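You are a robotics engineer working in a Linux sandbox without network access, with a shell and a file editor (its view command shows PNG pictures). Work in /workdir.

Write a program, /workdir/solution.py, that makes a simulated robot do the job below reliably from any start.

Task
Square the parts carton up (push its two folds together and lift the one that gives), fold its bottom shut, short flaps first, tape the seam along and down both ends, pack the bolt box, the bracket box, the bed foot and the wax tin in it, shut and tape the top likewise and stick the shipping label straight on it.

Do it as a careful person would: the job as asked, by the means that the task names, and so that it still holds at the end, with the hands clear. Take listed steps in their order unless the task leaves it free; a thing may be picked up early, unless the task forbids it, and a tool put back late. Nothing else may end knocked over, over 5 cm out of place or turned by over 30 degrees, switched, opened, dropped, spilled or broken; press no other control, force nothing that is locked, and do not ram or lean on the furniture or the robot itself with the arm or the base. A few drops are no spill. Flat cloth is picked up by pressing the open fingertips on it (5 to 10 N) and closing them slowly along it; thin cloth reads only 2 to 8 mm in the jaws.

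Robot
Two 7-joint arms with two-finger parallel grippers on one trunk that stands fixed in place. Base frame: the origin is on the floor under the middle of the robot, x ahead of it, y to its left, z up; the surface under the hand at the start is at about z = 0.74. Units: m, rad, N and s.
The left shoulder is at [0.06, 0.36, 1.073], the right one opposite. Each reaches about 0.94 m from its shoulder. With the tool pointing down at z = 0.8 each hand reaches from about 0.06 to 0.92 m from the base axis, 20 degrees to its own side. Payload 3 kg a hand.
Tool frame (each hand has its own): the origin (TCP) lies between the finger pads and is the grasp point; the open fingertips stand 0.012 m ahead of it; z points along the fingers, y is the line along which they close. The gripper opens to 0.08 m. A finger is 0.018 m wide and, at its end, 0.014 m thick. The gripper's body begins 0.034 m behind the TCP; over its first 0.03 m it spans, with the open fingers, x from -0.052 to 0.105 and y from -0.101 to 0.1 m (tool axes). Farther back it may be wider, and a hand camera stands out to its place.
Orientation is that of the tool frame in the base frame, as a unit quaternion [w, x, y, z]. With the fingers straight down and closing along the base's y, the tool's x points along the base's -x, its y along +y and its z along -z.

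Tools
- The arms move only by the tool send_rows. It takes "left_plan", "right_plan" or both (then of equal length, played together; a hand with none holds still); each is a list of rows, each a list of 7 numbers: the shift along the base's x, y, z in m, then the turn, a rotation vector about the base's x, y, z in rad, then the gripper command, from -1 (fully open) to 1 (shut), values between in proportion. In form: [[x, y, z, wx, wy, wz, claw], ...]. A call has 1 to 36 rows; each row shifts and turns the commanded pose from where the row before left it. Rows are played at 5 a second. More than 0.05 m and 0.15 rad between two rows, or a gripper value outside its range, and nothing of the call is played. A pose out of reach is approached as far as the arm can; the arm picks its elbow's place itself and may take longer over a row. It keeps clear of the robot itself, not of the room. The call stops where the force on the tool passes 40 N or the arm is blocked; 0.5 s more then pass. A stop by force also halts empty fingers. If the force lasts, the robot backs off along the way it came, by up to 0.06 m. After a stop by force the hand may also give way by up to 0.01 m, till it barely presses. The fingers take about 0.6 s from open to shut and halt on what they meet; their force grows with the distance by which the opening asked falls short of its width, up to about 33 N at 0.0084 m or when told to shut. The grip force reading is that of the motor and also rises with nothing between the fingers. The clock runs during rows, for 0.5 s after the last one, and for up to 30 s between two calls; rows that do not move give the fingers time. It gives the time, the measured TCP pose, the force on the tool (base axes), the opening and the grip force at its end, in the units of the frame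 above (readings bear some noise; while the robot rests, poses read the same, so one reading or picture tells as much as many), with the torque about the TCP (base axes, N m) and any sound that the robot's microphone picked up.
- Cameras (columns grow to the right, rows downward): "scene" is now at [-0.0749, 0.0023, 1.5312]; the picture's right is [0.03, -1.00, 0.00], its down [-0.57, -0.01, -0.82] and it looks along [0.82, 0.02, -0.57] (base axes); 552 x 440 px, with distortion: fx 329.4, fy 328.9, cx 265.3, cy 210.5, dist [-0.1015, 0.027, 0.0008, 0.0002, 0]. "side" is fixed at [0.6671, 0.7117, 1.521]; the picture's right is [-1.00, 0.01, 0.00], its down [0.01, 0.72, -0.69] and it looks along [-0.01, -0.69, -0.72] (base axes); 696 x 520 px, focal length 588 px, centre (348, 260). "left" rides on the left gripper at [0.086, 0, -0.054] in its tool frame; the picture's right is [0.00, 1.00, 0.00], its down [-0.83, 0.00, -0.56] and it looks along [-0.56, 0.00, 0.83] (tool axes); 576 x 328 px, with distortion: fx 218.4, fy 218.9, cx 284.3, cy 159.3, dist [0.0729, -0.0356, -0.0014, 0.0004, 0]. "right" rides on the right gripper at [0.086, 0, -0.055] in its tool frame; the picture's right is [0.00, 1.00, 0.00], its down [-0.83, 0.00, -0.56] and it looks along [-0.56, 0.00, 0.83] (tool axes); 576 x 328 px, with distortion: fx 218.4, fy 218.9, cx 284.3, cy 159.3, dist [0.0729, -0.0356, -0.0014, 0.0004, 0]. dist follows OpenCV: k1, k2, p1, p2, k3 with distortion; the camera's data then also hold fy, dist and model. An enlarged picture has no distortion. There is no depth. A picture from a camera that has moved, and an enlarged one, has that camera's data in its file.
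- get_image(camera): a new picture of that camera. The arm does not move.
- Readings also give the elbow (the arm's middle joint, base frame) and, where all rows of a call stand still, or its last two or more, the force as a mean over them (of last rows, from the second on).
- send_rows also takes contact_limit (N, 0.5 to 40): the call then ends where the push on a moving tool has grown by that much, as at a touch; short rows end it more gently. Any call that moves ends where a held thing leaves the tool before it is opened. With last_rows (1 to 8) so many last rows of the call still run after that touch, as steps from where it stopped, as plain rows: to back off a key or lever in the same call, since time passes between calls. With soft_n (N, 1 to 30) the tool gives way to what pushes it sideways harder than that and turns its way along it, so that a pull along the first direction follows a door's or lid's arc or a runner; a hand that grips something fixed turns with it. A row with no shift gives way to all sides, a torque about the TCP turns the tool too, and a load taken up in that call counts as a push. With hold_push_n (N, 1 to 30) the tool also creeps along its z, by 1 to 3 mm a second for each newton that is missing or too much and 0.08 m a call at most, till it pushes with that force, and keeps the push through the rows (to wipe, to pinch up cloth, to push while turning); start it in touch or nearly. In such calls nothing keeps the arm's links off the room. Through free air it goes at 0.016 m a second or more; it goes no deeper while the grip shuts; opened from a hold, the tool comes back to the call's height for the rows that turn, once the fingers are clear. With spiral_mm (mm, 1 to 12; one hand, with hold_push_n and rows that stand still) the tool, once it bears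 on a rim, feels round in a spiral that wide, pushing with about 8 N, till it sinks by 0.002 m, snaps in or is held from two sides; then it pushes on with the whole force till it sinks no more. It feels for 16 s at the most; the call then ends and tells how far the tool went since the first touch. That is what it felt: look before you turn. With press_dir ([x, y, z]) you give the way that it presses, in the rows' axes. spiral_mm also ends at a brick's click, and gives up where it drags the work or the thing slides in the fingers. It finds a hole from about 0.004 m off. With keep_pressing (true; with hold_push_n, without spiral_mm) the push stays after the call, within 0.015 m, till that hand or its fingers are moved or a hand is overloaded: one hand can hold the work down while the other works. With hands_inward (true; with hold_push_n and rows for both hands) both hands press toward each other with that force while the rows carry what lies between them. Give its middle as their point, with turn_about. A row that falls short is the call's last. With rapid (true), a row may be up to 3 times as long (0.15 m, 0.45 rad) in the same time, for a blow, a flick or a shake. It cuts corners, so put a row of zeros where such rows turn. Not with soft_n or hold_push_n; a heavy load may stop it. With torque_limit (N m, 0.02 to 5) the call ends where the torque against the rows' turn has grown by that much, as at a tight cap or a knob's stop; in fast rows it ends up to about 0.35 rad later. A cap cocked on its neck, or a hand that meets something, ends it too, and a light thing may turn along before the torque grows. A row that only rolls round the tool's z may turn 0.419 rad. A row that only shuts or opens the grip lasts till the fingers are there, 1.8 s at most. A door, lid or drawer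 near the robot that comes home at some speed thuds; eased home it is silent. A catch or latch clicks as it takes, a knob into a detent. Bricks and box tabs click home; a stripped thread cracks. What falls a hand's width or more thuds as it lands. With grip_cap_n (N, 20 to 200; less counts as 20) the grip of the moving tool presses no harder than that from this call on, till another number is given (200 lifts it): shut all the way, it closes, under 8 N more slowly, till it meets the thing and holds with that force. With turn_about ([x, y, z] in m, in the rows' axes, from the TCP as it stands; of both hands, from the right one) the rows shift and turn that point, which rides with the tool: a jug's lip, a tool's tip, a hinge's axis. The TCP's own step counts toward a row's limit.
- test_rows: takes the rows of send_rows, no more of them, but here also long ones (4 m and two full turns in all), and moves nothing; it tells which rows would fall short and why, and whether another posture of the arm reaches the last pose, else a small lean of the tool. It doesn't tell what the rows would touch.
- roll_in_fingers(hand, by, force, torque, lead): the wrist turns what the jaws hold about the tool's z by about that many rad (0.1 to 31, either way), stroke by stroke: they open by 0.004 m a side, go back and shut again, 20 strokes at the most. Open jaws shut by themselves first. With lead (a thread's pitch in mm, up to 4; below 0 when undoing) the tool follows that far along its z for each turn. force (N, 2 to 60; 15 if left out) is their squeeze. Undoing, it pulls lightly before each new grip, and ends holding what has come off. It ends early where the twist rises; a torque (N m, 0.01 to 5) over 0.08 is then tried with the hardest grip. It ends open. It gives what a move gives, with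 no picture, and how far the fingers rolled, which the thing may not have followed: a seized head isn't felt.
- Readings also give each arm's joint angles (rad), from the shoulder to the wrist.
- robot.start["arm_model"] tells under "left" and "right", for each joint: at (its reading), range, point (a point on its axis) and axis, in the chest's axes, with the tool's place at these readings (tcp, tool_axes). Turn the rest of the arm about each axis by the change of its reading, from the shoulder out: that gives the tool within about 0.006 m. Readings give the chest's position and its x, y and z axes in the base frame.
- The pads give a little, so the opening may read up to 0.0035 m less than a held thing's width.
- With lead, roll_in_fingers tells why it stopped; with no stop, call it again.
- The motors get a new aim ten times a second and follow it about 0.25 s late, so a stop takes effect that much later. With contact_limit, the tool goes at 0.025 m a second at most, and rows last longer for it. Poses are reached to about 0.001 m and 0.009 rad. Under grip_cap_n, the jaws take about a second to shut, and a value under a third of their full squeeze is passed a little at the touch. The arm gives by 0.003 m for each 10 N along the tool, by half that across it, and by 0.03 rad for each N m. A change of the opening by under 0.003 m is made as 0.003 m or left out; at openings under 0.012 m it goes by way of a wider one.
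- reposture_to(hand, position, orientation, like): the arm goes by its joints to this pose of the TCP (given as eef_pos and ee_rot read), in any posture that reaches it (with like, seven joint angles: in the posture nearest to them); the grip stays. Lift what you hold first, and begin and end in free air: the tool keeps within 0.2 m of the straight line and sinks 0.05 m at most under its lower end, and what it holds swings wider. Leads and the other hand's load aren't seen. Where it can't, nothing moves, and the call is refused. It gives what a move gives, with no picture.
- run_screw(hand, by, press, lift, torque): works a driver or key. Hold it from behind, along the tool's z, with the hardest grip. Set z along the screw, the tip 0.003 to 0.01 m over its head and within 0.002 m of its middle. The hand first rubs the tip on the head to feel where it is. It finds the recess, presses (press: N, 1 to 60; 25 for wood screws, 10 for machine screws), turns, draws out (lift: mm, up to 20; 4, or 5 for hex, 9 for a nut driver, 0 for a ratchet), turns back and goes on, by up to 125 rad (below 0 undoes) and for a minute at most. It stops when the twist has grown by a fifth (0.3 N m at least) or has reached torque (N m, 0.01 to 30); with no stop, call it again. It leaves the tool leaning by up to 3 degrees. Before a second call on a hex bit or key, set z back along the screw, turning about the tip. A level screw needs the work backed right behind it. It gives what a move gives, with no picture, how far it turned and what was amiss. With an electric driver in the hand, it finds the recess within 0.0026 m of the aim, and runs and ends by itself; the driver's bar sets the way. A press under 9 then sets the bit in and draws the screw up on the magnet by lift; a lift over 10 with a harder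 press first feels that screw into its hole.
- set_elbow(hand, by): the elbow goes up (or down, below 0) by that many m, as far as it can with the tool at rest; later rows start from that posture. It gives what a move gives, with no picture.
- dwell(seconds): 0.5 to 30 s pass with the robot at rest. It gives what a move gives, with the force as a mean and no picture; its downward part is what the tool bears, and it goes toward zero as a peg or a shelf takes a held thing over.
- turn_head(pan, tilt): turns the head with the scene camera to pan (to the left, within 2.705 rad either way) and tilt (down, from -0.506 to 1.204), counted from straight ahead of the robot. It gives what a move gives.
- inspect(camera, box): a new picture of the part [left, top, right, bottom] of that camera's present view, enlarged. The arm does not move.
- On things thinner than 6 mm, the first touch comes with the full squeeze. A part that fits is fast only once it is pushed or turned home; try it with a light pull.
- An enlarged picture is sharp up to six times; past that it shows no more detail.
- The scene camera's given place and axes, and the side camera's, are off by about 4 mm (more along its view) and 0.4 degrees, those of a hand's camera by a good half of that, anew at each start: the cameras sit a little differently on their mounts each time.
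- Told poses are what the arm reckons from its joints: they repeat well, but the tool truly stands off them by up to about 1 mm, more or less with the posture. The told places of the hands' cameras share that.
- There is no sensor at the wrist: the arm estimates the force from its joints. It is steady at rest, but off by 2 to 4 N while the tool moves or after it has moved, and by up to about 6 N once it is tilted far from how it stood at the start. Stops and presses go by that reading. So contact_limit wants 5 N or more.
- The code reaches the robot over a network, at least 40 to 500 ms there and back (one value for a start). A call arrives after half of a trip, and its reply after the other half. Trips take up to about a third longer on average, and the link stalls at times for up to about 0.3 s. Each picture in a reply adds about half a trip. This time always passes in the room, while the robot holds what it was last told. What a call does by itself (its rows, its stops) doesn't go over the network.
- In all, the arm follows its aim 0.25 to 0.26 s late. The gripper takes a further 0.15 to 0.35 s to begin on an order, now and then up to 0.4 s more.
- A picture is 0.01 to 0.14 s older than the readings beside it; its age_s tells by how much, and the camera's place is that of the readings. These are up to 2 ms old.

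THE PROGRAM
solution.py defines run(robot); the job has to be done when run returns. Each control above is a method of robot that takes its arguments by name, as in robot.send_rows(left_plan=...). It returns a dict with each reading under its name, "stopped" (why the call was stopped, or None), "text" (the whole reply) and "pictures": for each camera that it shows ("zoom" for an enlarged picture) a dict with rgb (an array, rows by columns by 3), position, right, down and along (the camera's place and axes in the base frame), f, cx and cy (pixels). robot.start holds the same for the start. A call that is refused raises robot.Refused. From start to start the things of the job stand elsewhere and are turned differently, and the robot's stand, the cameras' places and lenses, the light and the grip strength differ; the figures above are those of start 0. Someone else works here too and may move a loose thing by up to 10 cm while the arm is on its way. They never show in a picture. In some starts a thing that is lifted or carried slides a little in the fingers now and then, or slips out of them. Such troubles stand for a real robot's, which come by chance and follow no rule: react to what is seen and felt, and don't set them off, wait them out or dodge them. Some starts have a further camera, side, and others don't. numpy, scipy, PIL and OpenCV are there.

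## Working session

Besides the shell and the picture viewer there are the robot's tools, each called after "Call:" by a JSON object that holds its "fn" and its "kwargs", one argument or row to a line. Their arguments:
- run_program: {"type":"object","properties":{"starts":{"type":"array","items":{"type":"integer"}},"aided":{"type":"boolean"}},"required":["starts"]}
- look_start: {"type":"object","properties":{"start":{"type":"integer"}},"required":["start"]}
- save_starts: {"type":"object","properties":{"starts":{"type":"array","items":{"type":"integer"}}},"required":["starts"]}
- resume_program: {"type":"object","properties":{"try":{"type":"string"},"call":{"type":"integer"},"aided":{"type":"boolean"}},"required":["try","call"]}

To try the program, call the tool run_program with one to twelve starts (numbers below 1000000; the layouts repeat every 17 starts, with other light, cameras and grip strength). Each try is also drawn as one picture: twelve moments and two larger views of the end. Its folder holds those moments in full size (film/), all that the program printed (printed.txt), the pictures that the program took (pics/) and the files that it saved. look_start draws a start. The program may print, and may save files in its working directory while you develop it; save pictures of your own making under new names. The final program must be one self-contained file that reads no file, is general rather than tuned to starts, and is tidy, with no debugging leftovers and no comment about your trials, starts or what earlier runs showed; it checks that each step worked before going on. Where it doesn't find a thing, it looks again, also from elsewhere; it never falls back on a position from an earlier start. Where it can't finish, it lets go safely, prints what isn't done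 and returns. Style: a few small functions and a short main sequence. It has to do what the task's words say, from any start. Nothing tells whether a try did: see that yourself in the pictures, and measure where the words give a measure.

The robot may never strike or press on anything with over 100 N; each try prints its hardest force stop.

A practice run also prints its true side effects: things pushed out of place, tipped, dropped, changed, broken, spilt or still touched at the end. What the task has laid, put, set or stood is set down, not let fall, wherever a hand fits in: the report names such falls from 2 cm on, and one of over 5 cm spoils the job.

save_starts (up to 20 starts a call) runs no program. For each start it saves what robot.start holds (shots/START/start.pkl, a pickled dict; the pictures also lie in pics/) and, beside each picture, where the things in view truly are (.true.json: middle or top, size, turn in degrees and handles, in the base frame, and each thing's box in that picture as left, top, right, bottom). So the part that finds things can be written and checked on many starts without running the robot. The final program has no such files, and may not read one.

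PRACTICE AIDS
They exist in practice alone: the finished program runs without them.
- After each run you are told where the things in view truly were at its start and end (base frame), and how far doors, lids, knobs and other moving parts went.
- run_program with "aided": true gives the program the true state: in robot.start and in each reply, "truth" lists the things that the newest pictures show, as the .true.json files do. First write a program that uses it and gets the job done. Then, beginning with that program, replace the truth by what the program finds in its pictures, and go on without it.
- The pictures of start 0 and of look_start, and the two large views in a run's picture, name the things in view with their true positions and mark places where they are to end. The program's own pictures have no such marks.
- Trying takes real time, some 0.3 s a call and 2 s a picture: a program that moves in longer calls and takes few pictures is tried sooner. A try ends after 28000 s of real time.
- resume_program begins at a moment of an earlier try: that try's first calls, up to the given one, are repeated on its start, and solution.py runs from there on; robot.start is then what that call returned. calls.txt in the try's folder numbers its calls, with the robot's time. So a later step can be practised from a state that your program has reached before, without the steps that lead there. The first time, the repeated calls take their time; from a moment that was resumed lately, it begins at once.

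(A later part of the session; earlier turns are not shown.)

```bash
cd /workdir; ls; ls dev dev/src; wc -l dev/src/*.py; cat dev/mk; cat dev/t0.py; cat dev/t13.py; cat dev/lg
```

```text
__pycache__
dev
pics
runs
shots
solution.py
start0
dev:
base.py
cm.py
e1.py
e10.py
e11.py
e12.py
e2.py
e3.py
e4.py
e5.py
e6.py
e7.py
e8.py
e9.py
kin.py
layouts.py
lg
links.py
mk
mock.py
mont.py
pv.py
rect.py
src
swivel.py
t0.py
t1.py
t10.py
t11.py
t12.py
t13.py
t2.py
t3.py
t4.py
t5.py
t6.py
t7.py
t8.py
t9.py
vd.py

dev/src:
10_core.py
15_things.py
20_vision.py
30_carton.py
40_tape.py
50_pack.py
55_fallen.py
60_label.py
70_job.py
90_dev.py
  295 dev/src/10_core.py
  107 dev/src/15_things.py
  246 dev/src/20_vision.py
  200 dev/src/30_carton.py
  170 dev/src/40_tape.py
  164 dev/src/50_pack.py
   98 dev/src/55_fallen.py
   85 dev/src/60_label.py
  356 dev/src/70_job.py
  174 dev/src/90_dev.py
 1895 total
#!/bin/bash
cd /workdir/dev; cat src/[1-8]*.py src/90_dev.py "$@" > ../solution.py; python3 -m py_compile ../solution.py

FIRST, LAST = 5, 8
def prepare(job):
    job.gun_rest = Place(0.764, -0.271, 10); job.astray.add(GUN.name)
#!/bin/bash
# lg [n last runs] [grep -v pattern]
date +%T; for d in $(ls -d /workdir/runs/*/|tail -${1:-1}); do echo "== $(basename $d)"; cat $d/log.txt | sed 's/  */ /g; s/\[ /[/g; s/ \]/]/g' | grep -v -E "${2:-^\.}" | cut -c1-200 | head -${H:-70}; done
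```

```bash
cd /workdir/dev/src; cat 10_core.py 15_things.py 20_vision.py
```

```text
"""Squares up, tapes, packs, shuts and labels the parts carton.

Lengths are in metres and angles in degrees. Places on a thing are given
"along" and "across" it, heights in the base frame.
"""
from collections import namedtuple
from contextlib import suppress
from dataclasses import dataclass, replace
from functools import partial
from itertools import product
from operator import itemgetter

import cv2
import numpy as np
from scipy.spatial.transform import Rotation

SIDE = {"left": 1, "right": -1}
BOTH = tuple(SIDE)
TABLE = 0.74
OPEN, SHUT = 0.08, 0.0
TIP = (0, 0, 0.012)                      # the fingertips, in the tool frame
X, Y, Z = np.eye(3)

CARD = 0.0035
HALF_L, HALF_W = 0.1118, 0.0768          # the carton's middle to the middle of its walls
WALL, FLAP = 0.101, 0.077
FLAT_L, FLAT_W = 0.185, 0.127            # half sizes of the flat carton
UPSIDE_DOWN = TABLE + WALL + FLAP        # height of the upper creases, standing on open flaps
UPRIGHT = TABLE + WALL + CARD            # the same, standing on the shut bottom
SPREAD = -65                             # how far the long flaps stay spread for packing
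CREASE_TIME = 2.0                        # seconds for which a crease is held bent


class Snag(Exception):
    """A move did not go as planned; the step may be tried again."""


class Cramped(Exception):
    """With the carton where it is, no hand gets at a thing or no camera sees it; the argument is its place."""


class Failed(Exception):
    """The job cannot be carried on."""


# ---------------------------------------------------------------- geometry

Pose = namedtuple("Pose", "p R gap", defaults=[None])


def sin(angle):
    return np.sin(np.radians(angle))


def cos(angle):
    return np.cos(np.radians(angle))


def wrap(angle, period=360):
    return (angle + period / 2) % period - period / 2


def spin(axis, angle):
    return Rotation.from_rotvec(axis * np.radians(angle)).as_matrix()


def tool(yaw=0, pitch=0, roll=0):
    """The fingers' orientation: down at zero, closing along y, the camera toward the robot."""
    return spin(Z, yaw) @ spin(Y, pitch) @ spin(X, roll) @ np.diag([-1.0, 1, -1])


def at(point, R, local=TIP, gap=None):
    """The pose that brings the tool's own point `local` to `point`."""
    return Pose(np.asarray(point, float) - R @ local, R, gap)


def shifted(pose, shift, gap=None):
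    return Pose(pose.p + shift, pose.R, pose.gap if gap is None else gap)


@dataclass
class Place:
    """Where a thing stands on the table."""
    x: float
    y: float
    yaw: float = 0.0

    def point(self, along=0.0, across=0.0, z=TABLE):
        return np.array([self.x, self.y, z]) + spin(Z, self.yaw) @ [along, across, 0]

    def points(self, local):
        """Points given in the thing's own frame, with heights over the table."""
        return self.point() + local @ spin(Z, self.yaw).T

    def toward(self, goal, share):
        x, y, yaw = (a + (b - a) * share for a, b in ((self.x, goal.x), (self.y, goal.y), (self.yaw, goal.yaw)))
        return replace(self, x=x, y=y, yaw=yaw)

    def distance(self, other):
        return np.hypot(self.x - other.x, self.y - other.y)

    def near(self, other, distance, angle=360, period=180):
        return self.distance(other) < distance and abs(wrap(self.yaw - other.yaw, period)) < angle

    def facing(self, yaw):
        """The same place for a thing whose ends are alike, its yaw within 90 of `yaw`."""
        return replace(self, yaw=yaw + wrap(self.yaw - yaw, 180))


def carried(pose, start, goal):
    """The pose that goes along with a thing that is moved from `start` to `goal`."""
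    turn = spin(Z, goal.yaw - start.yaw)
    return Pose(goal.point() + turn @ (pose.p - start.point()), turn @ pose.R, pose.gap)


@dataclass
class Lying(Place):
    """The carton on its side. Its short walls lie flat at 0 and stand square at 90."""
    opening: float = 0.0

    def flat(self):
        """Where its middle would be if it fell flat."""
        return Place(*self.point(-HALF_W * (1 - cos(self.opening)))[:2], self.yaw)


@dataclass
class Carton(Place):
    """The standing carton. Its upper flaps stand up at 0 and lie shut at 90."""
    rim: float = UPRIGHT
    long_flaps: float = 0.0
    short_flaps: float = 0.0
    skew: float = 0.0


SPOT = Place(0.66, 0.04, -45)            # where, and at which heading, the carton is worked on


# ---------------------------------------------------------------- the arms

SHOULDER = {hand: np.array([0.06, side * 0.36, 1.073]) for hand, side in SIDE.items()}
HOME = {hand: Pose(np.array([0.58, SPOT.y + side * 0.22, 1.21]), tool(), OPEN)
        for hand, side in SIDE.items()}
HOME_JOINTS = {"left": [0.09, -0.1, 0.1, 1.83, 0, 1.41, 0.18],
               "right": [0.16, -0.04, 0.17, 1.76, 0, 1.42, 0.33]}


def wrist_yaw(hand, R):
    """The tool's yaw, counted within the range through which that wrist can turn."""
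    _, _, z, w = Rotation.from_matrix(R @ tool()).as_quat()
    middle = -65 * SIDE[hand]
    return middle + wrap(np.degrees(2 * np.arctan2(z, w)) - middle)


def wrist(hand, pose):
    """Where the wrist's centre comes to lie."""
    joint = pose.p - 0.207 * pose.R[:, 2]
    toward = pose.R[:, :2] @ pose.R[:, :2].T @ (SHOULDER[hand] - joint)
    return joint + 0.088 * toward / np.linalg.norm(toward)


def reach_left(hand, pose):
    return 0.715 - np.linalg.norm(wrist(hand, pose) - SHOULDER[hand])


def claw(gap):
    return float(1 - 2 * gap / OPEN)


class Rig:
    """The two arms, moved through absolute poses."""

    def __init__(self, robot):
        self.robot = robot
        self.state = robot.start
        self.aim = {hand: self.pose(hand)._replace(gap=OPEN) for hand in SIDE}

    def pose(self, hand):
        w, x, y, z = self.state[hand + "_ee_rot"]
        return Pose(np.array(self.state[hand + "_eef_pos"]),
                    Rotation.from_quat([x, y, z, w]).as_matrix())

    def gap(self, hand):
        return self.state[hand + "_finger_gap"]

    def settle(self, hands):
        """Takes the measured poses as the commanded ones."""
        for hand in hands:
            self.aim[hand] = self.pose(hand)._replace(gap=self.aim[hand].gap)

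    def move(self, speed=0.048, turn=0.14, rows=1, **paths):
        """Takes the named hands through their poses together, at `speed` m and `turn` rad a row."""
        paths = {hand: [path] if isinstance(path, Pose) else path for hand, path in paths.items()}
        plans = {hand: [] for hand in paths}
        for k in range(max(map(len, paths.values()))):
            steps = {}
            for hand, path in paths.items():
                last, goal = self.aim[hand], path[min(k, len(path) - 1)]
                steps[hand] = np.r_[goal.p - last.p, Rotation.from_matrix(goal.R @ last.R.T).as_rotvec()]
                self.aim[hand] = goal._replace(gap=last.gap if goal.gap is None else goal.gap)
            count = int(np.ceil(max(max(np.linalg.norm(s[:3]) / speed, np.linalg.norm(s[3:]) / turn, rows)
                                    for s in steps.values()) - 1e-6))
            for hand, step in steps.items():
                plans[hand] += [[*(step / count).tolist(), claw(self.aim[hand].gap)]] * count
        for k in range(0, max(map(len, plans.values())), 36):
            self.state = self.robot.send_rows(**{hand + "_plan": plan[k:k + 36] for hand, plan in plans.items()})
            if self.state["stopped"]:
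                self.settle(paths)
                raise Snag(self.state["stopped"])
        if any(np.linalg.norm(self.pose(hand).p - self.aim[hand].p) > 0.025 for hand in paths):
            self.settle(paths)
            raise Snag("a hand fell short of its aim")

    def both(self, path, **pace):
        """Moves both hands through path(side), the side being 1 for the left and -1 for the right."""
        self.move(left=path(1), right=path(-1), **pace)

    def grip(self, hand, gap):
        self.move(rows=4, **{hand: self.aim[hand]._replace(gap=gap)})

    def wait(self, seconds):
        self.state = self.robot.dwell(seconds=seconds)

    def travel(self, clear=1.0, **goals):
        """Goes up to the height `clear`, over, turning the way that the wrist allows, and down."""
        paths = {}
        for hand, goal in goals.items():
            start = self.aim[hand]
            yaws = wrist_yaw(hand, start.R), wrist_yaw(hand, goal.R)
            upright = spin(Z, -yaws[0]) @ start.R
            lean = Rotation.from_matrix(spin(Z, -yaws[1]) @ goal.R @ upright.T).as_rotvec()
            ends = [np.r_[p[:2], max(p[2], clear)] for p in (start.p, goal.p)]
            over = [Pose(ends[0] + (ends[1] - ends[0]) * share,
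                         spin(Z, np.interp(share, (0, 1), yaws))
                         @ Rotation.from_rotvec(lean * share).as_matrix() @ upright,
                         goal.gap if share else None) for share in np.linspace(0, 1, 5)]
            paths[hand] = [shifted(pose, min(reach_left(hand, pose) - spare, 0) * X)
                           for pose, spare in zip(over, (0.025, 0.045, 0.045, 0.045, 0.025))] + [goal]
        self.move(**paths)

    def reposture(self, hand, pose, joints):
        x, y, z, w = Rotation.from_matrix(pose.R).as_quat().tolist()
        self.state = self.robot.reposture_to(hand=hand, position=pose.p.tolist(),
                                             orientation=[w, x, y, z], like=list(joints))
        self.settle([hand])

    def lower_elbow(self, hand, height):
        excess = self.state[hand + "_elbow"][2] - height
        if excess > 0.01:
            self.state = self.robot.set_elbow(hand=hand, by=-float(excess))

    def home(self, hands=BOTH):
        """Brings empty hands to where their cameras overlook the table, the arms unwound."""
        try:
            self.travel(**{hand: HOME[hand] for hand in hands})
        except Snag:
            if self.state["stopped"]:
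                raise
        for hand in hands:
            wound = np.abs(np.subtract(self.state[hand + "_joint angles"], HOME_JOINTS[hand])).max() > 0.7
            if wound or np.linalg.norm(self.pose(hand).p - HOME[hand].p) > 0.02:
                self.reposture(hand, HOME[hand], HOME_JOINTS[hand])

    def holds(self, hand):
        return self.aim[hand].gap == SHUT and self.gap(hand) > 0.002

    def set_down(self, hands, lowest=TABLE, force=6):
        """Lowers the hands till what they hold touches something, but no deeper than to `lowest`."""
        step = float(lowest - min(self.aim[hand].p[2] for hand in hands)) / 12
        self.state = self.robot.send_rows(contact_limit=force, **{
            hand + "_plan": [[0, 0, step, 0, 0, 0, claw(self.aim[hand].gap)]] * 12 for hand in hands})
        self.settle(hands)

    def back_off(self, hands=BOTH):
        """Sets down what the hands hold, lets go and lifts them clear."""
        for hand in hands:
            with suppress(Snag, self.robot.Refused):
                if self.holds(hand):
                    self.set_down([hand])
                self.grip(hand, min(self.gap(hand) + 0.02, OPEN))
                back = shifted(self.aim[hand], -0.015 * self.aim[hand].R[:, 2])
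                self.move(speed=0.02, **{hand: [back, shifted(back, 0.08 * Z)]})

    def pictures(self, cameras):
        return [self.robot.get_image(camera=camera)["pictures"][camera] for camera in cameras]

    def press(self, hand, pose, give, direction=-Z):
        """Takes the hand on from `pose` till the arm gives by `give`; returns how far it went on."""
        depth = give
        for _ in range(8):
            self.move(speed=0.008, **{hand: shifted(pose, depth * direction)})
            missing = give - (self.aim[hand].p - self.pose(hand).p) @ direction
            if abs(missing) < 0.2 * give or depth > 0.024:
                break
            depth += missing
        return depth


# ---------------------------------------------------------------- the things of the job

Part = namedtuple("Part", "length width height along across round base", defaults=[0, 0, False, 0])
# A thing takes up its `parts`. It is known by its `coats`, (colours, corners) pairs of which the later cover the earlier.
# It is looked for at its `headings`, and no farther ahead than `farthest`.
Thing = namedtuple("Thing", "name parts coats headings farthest", defaults=[[0], 1.005])


def corners(part, margin=0.0):
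    """A part's corners, in the frame of its thing and with heights over the table."""
    outline = [(cos(a), sin(a)) for a in range(0, 360, 20)] if part.round else product((-1, 1), repeat=2)
    return np.array([(part.along + u * (part.length / 2 + margin), part.across + v * (part.width / 2 + margin), z)
                     for u, v in outline for z in (part.base, part.height)])


def box_around(points):
    low, high = points.min(axis=0), points.max(axis=0)
    return Part(*(high - low)[:2], high[2], *(low + high)[:2] / 2, base=low[2])


def face(length, width, height, along=0, across=0, round=False):
    return corners(Part(length, width, height, along, across, round, base=height))


PRINT = ["white", "brown", "grey"]


def small_box(name, colour, length, width, height):
    body, sticker = Part(length, width, height), face(length - 0.008, width - 0.009, height)
    return Thing(name, [body], [([colour], corners(body)), (PRINT, sticker)], range(0, 180, 30))


BOLT_BOX = small_box("bolt box", "blue", 0.085, 0.048, 0.032)
BRACKET_BOX = small_box("bracket box", "green", 0.075, 0.052, 0.034)
BED_FOOT = Thing("bed foot", [Part(0.052, 0.052, 0.036, round=True)],
                 [(["brown"], corners(Part(0.049, 0.049, 0.035, round=True)))])
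WAX_TIN = Thing("wax tin", [Part(0.053, 0.053, 0.025, round=True)], [(["red"], face(0.048, 0.048, 0.025, round=True))])
ITEMS = BOLT_BOX, BRACKET_BOX, BED_FOOT, WAX_TIN

FEEDER = Thing("shipping label", [Part(0.12, 0.118, 0.075, 0, 0.03), Part(0.07, 0.105, 0.075)],
               [(["grey", "blue"], face(0.1, 0.09, 0.075, 0, 0.025)), (["white"], face(0.068, 0.105, 0.075))],
               range(-150, -29, 30))
STUCK_LABEL = Thing("label on the carton", [], [(["white"], face(0.105, 0.068, UPRIGHT + CARD - TABLE))], range(0, 180, 30))

ROLL = Part(0.106, 0.106, 0.056, 0.035, 0.009, True, base=0.008)
HANDLE = Part(0.13, 0.022, 0.045, -0.088, -0.018, base=0.013)
HEAD = Part(0.026, 0.026, 0.056, 0.142, -0.0505, True, base=0.008)
GUN_COATS = {"roll": (["orange"], corners(ROLL)),
             "hub": (["red"], face(0.074, 0.074, 0.056, ROLL.along, ROLL.across, True)),
             "core": (["red"], face(0.074, 0.074, 0.008, ROLL.along, ROLL.across, True)),
             "head": (["brown"], np.vstack([corners(HEAD), corners(Part(0, 0, 0.056, 0.076, 0.04, base=0.008))])),
             "handle": (["red"], corners(HANDLE)),
             "plate": (["grey", "white", "table"],
                       np.array([(-0.039, 0.022, 0), (0.062, 0.022, 0), (0.14, -0.052, 0), (-0.039, -0.035, 0)]))}


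def tape_gun(turn, *showing):
    """The gun as it lies after this turn, known by the coats that then show."""
< truncated lines 356-380 >
...rn) for turn in BOX_TURNS],
          BRACKET_BOX.name: [tumbled(BRACKET_BOX, turn) for turn in BOX_TURNS],
          WAX_TIN.name: [WAX_TIN._replace(coats=[(["metal"], face(0.05, 0.05, 0.025, round=True))], farthest=0.935)]}


def carton_solids(carton):
    """The carton as convex sets of corners."""
    if isinstance(carton, Lying):
        shear, height = 0.075 * cos(carton.opening), 0.15 * sin(carton.opening) + 2 * CARD
        return [np.array([(u * 0.111 + lean, v * FLAT_W, z) for u, v in product((-1, 1), repeat=2)
                          for lean, z in ((shear, 0), (-shear, height))])]
    rim, length, width = carton.rim - TABLE, HALF_L + CARD / 2, HALF_W + CARD / 2
    solids = [corners(Part(2 * length, 2 * width, rim))]
    for side in 1, -1:
        solids.append([(u * HALF_L, side * (width - reach * sin(carton.long_flaps)), rim + reach * cos(carton.long_flaps))
                       for u, reach in product((-1, 1), (0, FLAP))])
        solids.append([(side * (length - reach * sin(carton.short_flaps)), v * (HALF_W - CARD),
                        rim - CARD + reach * cos(carton.short_flaps)) for v, reach in product((-1, 1), (0, FLAP))])
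    return [np.array(solid) for solid in solids]


def as_obstacle(carton, margin=0.0):
    return carton, [box_around(corners(box_around(solid), margin)) for solid in carton_solids(carton)]


# ---------------------------------------------------------------- seeing

GRID_STEP = 0.005
GRID = np.stack(np.meshgrid(np.arange(0.45, 1.005, GRID_STEP), np.arange(-0.7, 0.7, GRID_STEP), [TABLE],
                            indexing="ij"), -1)[:, :, 0]


def ramp(value, none, full):
    return np.clip((value - none) / (full - none), 0, 1)


def colour_shares(redder, bluer, lighter):
    """How much each pixel is of each colour, given the logarithms of how it differs from the table."""
    warm = ramp(redder, 0.12, 0.22)
    shares = {"red": ramp(redder, 0.42, 0.62) * ramp(bluer, -0.3, -0.2),
              "orange": warm * ramp(bluer, -0.36, -0.46),
              "white": ramp(lighter, -0.05, 0.2) * ramp(bluer, 0.02, 0.1) * ramp(redder, 0.35, 0.25),
              "blue": ramp(bluer - redder, 0.1, 0.25),
              "green": ramp(redder, -0.05, -0.14) * ramp(bluer, 0.05, -0.05),
              "grey": ramp(redder, 0.04, 0.09) * ramp(redder, 0.26, 0.2) * ramp(bluer, -0.14, -0.06) * ramp(lighter, -0.1, -0.3)}
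    shares["table"] = np.clip(1 - warm - sum(shares.values()), 0, 1)
    shares["brown"] = np.clip(warm - shares["red"] - shares["white"], 0, 1)
    shares["metal"] = ramp(redder, 0.04, 0.08) * ramp(redder, 0.32, 0.26) * ramp(bluer, -0.08, -0.02)
    return shares


class Picture:
    """A picture from a hand's camera, without its distortion and in logarithms of its colours."""

    def __init__(self, picture):
        self.position = np.array(picture["position"])
        lens = np.array([[picture["f"], 0, picture["cx"]], [0, picture["fy"], picture["cy"]], [0, 0, 1]])
        self.matrix = lens @ [picture["right"], picture["down"], picture["along"]]
        rgb = cv2.undistort(picture["rgb"], lens, np.array(picture["dist"], float))
        self.filled = rgb.max(axis=2) > 0
        self.channels = cv2.split(np.log(cv2.GaussianBlur(rgb.astype(np.float32), (0, 0), 0.6) + 8))

    def project(self, points):
        image = (points - self.position) @ self.matrix.T
        return image[..., :2] / np.maximum(image[..., 2:], 0.01)

    def sample(self, image, points):
        return cv2.remap(image, self.project(points).astype(np.float32), None, cv2.INTER_LINEAR)

    def near_dark_lines(self):
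        """1 on thin dark lines, falling to 0 at 40 pixels from them."""
        darker = cv2.morphologyEx(self.channels[0], cv2.MORPH_BLACKHAT, np.ones((13, 13)))
        lines = cv2.erode(np.uint8(darker > 0.5), np.ones((2, 2))) & self.filled
        return cv2.GaussianBlur(ramp(cv2.distanceTransform(1 - lines, cv2.DIST_L2, 5), 40, 0), (0, 0), 2)


class View(Picture):
    """A picture of the table, sorted into colours."""

    def __init__(self, picture):
        super().__init__(picture)
        red, green, blue = self.channels
        self.colour = np.dstack([red - green, blue - green, green])
        slope = np.hypot(*np.gradient(green))
        self.edges = cv2.GaussianBlur(ramp(slope, 0.01, 0.08), (0, 0), 1.5)

        rows, columns = np.indices(green.shape)
        rays = np.dstack([columns, rows, np.ones_like(rows)]) @ np.linalg.inv(self.matrix).T
        self.ground = (self.position + rays * (TABLE - self.position[2]) / np.minimum(rays[..., 2:], -1e-3))[..., :2]
        fingers = (rows > picture["cy"] + 0.27 * picture["f"]) & (np.abs(columns - picture["cx"]) > 0.3 * picture["f"])
        usable = ~fingers & self.filled & (np.abs(self.ground - [0.85, 0]) < [0.45, 0.8]).all(axis=2)

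        greenish = usable & (red - green < 0.04) & (blue - green < -0.08)
        if greenish.mean() < 0.02:
            raise Snag("the table is out of sight")
        self.colour -= np.median(self.colour[greenish], axis=0)
        self.shares = colour_shares(*cv2.split(self.colour))

        bare = usable & (self.shares["table"] > 0.9) & (self.colour[..., 2] > -0.6)
        self.outline = cv2.convexHull(cv2.findNonZero(cv2.erode(bare.astype(np.uint8), np.ones((7, 7)))))[:, 0]
        self.whole = np.ones_like(green)
        self.known = usable * cv2.fillConvexPoly(np.zeros_like(green), self.outline, 1)

    def paint(self, place, coats):
        """Fills the outline of each (corners, image) pair from its image; gives the patch and where it lies."""
        turn, origin, size = spin(Z, place.yaw).T, place.point(), self.known.shape[::-1]
        hulls = [cv2.convexHull((16 * self.project(origin + solid @ turn)).astype(np.int32))[:, 0] for solid, _ in coats]
        pixels = np.clip(np.vstack(hulls) // 16, 0, np.subtract(size, 2))
        (left, top), (right, bottom) = pixels.min(axis=0), pixels.max(axis=0) + 2
        window = np.s_[top:bottom, left:right]
        patch = np.zeros_like(self.known[window])
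        for hull, (_, image) in zip(hulls, coats):
            mask = cv2.fillConvexPoly(np.zeros(patch.shape, np.uint8), hull - 16 * np.int32([left, top]), 1, shift=4)
            cv2.copyTo(image[window], mask, patch)
        return patch, window

    def total(self, place, coats):
        return float(self.paint(place, coats)[0].sum())

    def along_edge(self, place, start, end):
        """The length, in pixels, over which an edge shows on this line."""
        points = place.points(np.linspace(start, end, 25)[None])
        return float(self.sample(self.edges, points)[0, 1:] @ np.linalg.norm(np.diff(self.project(points[0]), axis=0), axis=1))

    def evidence(self, colours, known):
        """For a thing of these colours: 1 where they show, -1 on the bare table, a little against on other things."""
        own = np.minimum(sum(self.shares[name] for name in colours), 1)
        return known * (1.3 * own - 0.7 * self.shares["table"] - 0.3)

    def likely_places(self, thing, known):
        """The few places at which all of the thing's colours show, with bare table around them."""
        main = box_around(thing.coats[0][1])
        points, radius = GRID + main.height * Z, main.width / 2
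        likely = np.minimum(disc_mean(self.sample(self.shares["table"], points), 3 * radius), 0.4)
        likely *= GRID[..., 0] < thing.farthest
        for colours, _ in thing.coats[:2]:
            likely *= disc_mean(self.sample(known * sum(self.shares[name] for name in colours), points), 1.2 * radius)
        peaks, least = [], 0.2 * likely.max()
        while len(peaks) < 3 and likely.max() > max(least, 1e-3):
            peaks.append(GRID.reshape(-1, 3)[likely.argmax()])
            likely[np.linalg.norm(GRID - peaks[-1], axis=2) < 3 * radius] = 0
        return [[Place(*Place(x, y, yaw).point(-main.along, -main.across)[:2], yaw) for yaw in thing.headings]
                for x, y, _ in peaks]

    def scoring(self, thing, known):
        """A function that sums up the evidence for the thing being at a place."""
        return partial(self.total, coats=[(solid, self.evidence(colours, known)) for colours, solid in thing.coats])

    def fit(self, thing, known, starts, expected):
        """The best place for the thing near these starts, and how well its `expected` pixels match: 1 at the most."""
        score = self.scoring(thing, known)
        _, rough = max((climb(score, start, dict(x=0.008, y=0.008), 1) for start in starts), key=itemgetter(0))
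        top, best = climb(score, rough, dict(x=0.006, y=0.006, yaw=6 * (len(thing.headings) > 1)))
        return best, top / max(self.total(best, [(solid, expected) for _, solid in thing.coats]), 50)

    def apart_from(self, others):
        """The known part of the picture without the `others`, which are (place, solids) pairs."""
        known = self.known.copy()
        for place, solids in others:
            patch, window = self.paint(place, [(solid, self.whole) for solid in solids])
            known[window] *= 1 - patch
        return cv2.erode(known, np.ones((5, 5)))

    def search(self, thing, known):
        """Fits the thing wherever it may be."""
        for starts in self.likely_places(thing, known):
            place, match = self.fit(thing, known, starts, self.whole)
            table, around = (self.total(place, [(corners(part, 0.015), image) for part in thing.parts]
                                        + [(corners(part), 0 * image) for part in thing.parts])
                             for image in (known * self.shares["table"], known))
            if place.point(thing.parts[0].along, thing.parts[0].across)[0] < thing.farthest:
                yield place, match * min(table / (0.7 * around + 30), 1) ** 2


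def climb(score, start, steps, rounds=4):
    """Changes the fields named in `steps`, by ever smaller steps, while the score rises."""
    best, top = start, score(start)
    for scale in 0.5 ** np.arange(rounds):
        before = -np.inf
        while top > before:
            before = top
            for (field, step), sign in product(steps.items(), (scale, -scale)):
                trial = replace(best, **{field: getattr(best, field) + sign * step})
                if (value := score(trial)) > top:
                    best, top = trial, value
    return top, best


def disc_mean(image, radius):
    reach = round(radius / GRID_STEP)
    disc = cv2.getStructuringElement(cv2.MORPH_ELLIPSE, (2 * reach + 1,) * 2).astype(np.float32)
    return cv2.filter2D(image, -1, disc / disc.sum(), borderType=cv2.BORDER_CONSTANT)


class Scene:
    """Finds things by fitting their silhouettes to the colours in some views."""

    def __init__(self, pictures, earlier_views=()):
        self.views = [*earlier_views, *map(View, pictures)]

    def inside_table(self, points):
        outline = cv2.convexHull(np.float32([view.ground[row, column] for view in self.views for column, row in view.outline]))
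        return np.array([cv2.pointPolygonTest(outline, point[:2], True) for point in points])

    def carton(self, shapes):
        """The carton, in the one of these shapes that fits best; flaps that are not shut may stand at any angle."""
        evidence = [view.evidence(["brown"], view.known) for view in self.views]

        def covered(carton, images=evidence):
            solids = carton_solids(carton)
            return sum(view.total(carton, [(solid, image) for solid in solids]) for view, image in zip(self.views, images))

        def score(carton):
            flaps = carton_solids(carton)[1:]
            return covered(carton) + 4 * sum(view.along_edge(carton, *flap[1::2]) for flap in flaps for view in self.views)

        brown = sum(view.sample(image, GRID) for view, image in zip(self.views, evidence))
        x, y, _ = GRID.reshape(-1, 3)[disc_mean(brown, 0.12).argmax()]
        fits = []
        for shape in shapes:
            _, centred = climb(covered, replace(shape, x=x, y=y), dict(x=0.02, y=0.02), 1)
            _, rough = max((climb(covered, replace(centred, yaw=yaw), dict(x=0.016, y=0.016, yaw=8), 3)
                            for yaw in range(0, 180, 30)), key=itemgetter(0))
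            bends = (dict(opening=8) if isinstance(shape, Lying) else
                     dict(long_flaps=16, short_flaps=16) if shape.long_flaps < 90 else {})
            fits.append(climb(score, rough, dict(x=0.006, y=0.006, yaw=3, **bends)))
        _, best = max(fits, key=itemgetter(0))
        if covered(best) > 0.6 * covered(best, [view.known for view in self.views]) > 2000:
            return best.facing(90 if isinstance(best, Lying) else SPOT.yaw)

    def thing(self, ways, others):
        """In which of these ways a thing lies, as all views have it, and where, as the nearer camera sees it."""
        views, found = [(view, view.apart_from(others)) for view in self.views], []
        for way in ways:
            fits = [(match - 0.5 * abs(place.y - view.position[1]), place)
                    for view, known in views for place, match in view.search(way, known) if match > 0.35]
            if fits:
                _, place = max(fits, key=itemgetter(0))
                evidence = sum(view.scoring(way, known)(place) for view, known in views)
                found.append((evidence * (1.25 if way is ways[0] else 1), way, place))
        return max(found, key=itemgetter(0))[1:] if found else None

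    def thing_near(self, thing, place):
        place, match = max((view.fit(thing, view.known, [place], 0.8 * view.known + 0.2) for view in self.views), key=itemgetter(1))
        return place if match > 0.35 else None

    def yellowing(self, carton, along, down=0.0):
        """How much yellower than the card on both sides the seam is there, or the end wall `down` from it."""
        points = np.array([[carton.point(along, across + offset, carton.rim + CARD - down) for offset in (-0.008, 0, 0.008)]
                           for across in (-0.055, 0, 0.055)])
        view = min(self.views, key=lambda view: np.linalg.norm(view.position - points[1, 1]))
        left, middle, right = np.median(view.sample(view.colour, points)[..., 1], axis=1)
        return min(left, right) - middle

    def seam(self, carton):
        return [self.yellowing(carton, along) for along in np.linspace(-0.09, 0.09, 10)]

    def tape_along(self, carton):
        return min(self.seam(carton)) > 0.12

    def tape_down_ends(self, carton):
        return all(self.yellowing(carton, side * (HALF_L + CARD / 2), down) > 0.12
                   for side, down in product((1, -1), (0.025, 0.04)))

    def contents(self, carton):
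        """The colours, in each view, of the part of the carton in which the items are stacked."""
        points = np.array([[carton.point(along, across, TABLE + 0.04) for along in np.linspace(-0.03, 0.03, 13)]
                           for across in np.linspace(-0.07, 0.07, 29)])
        return np.array([view.sample(view.colour, points) for view in self.views])
```

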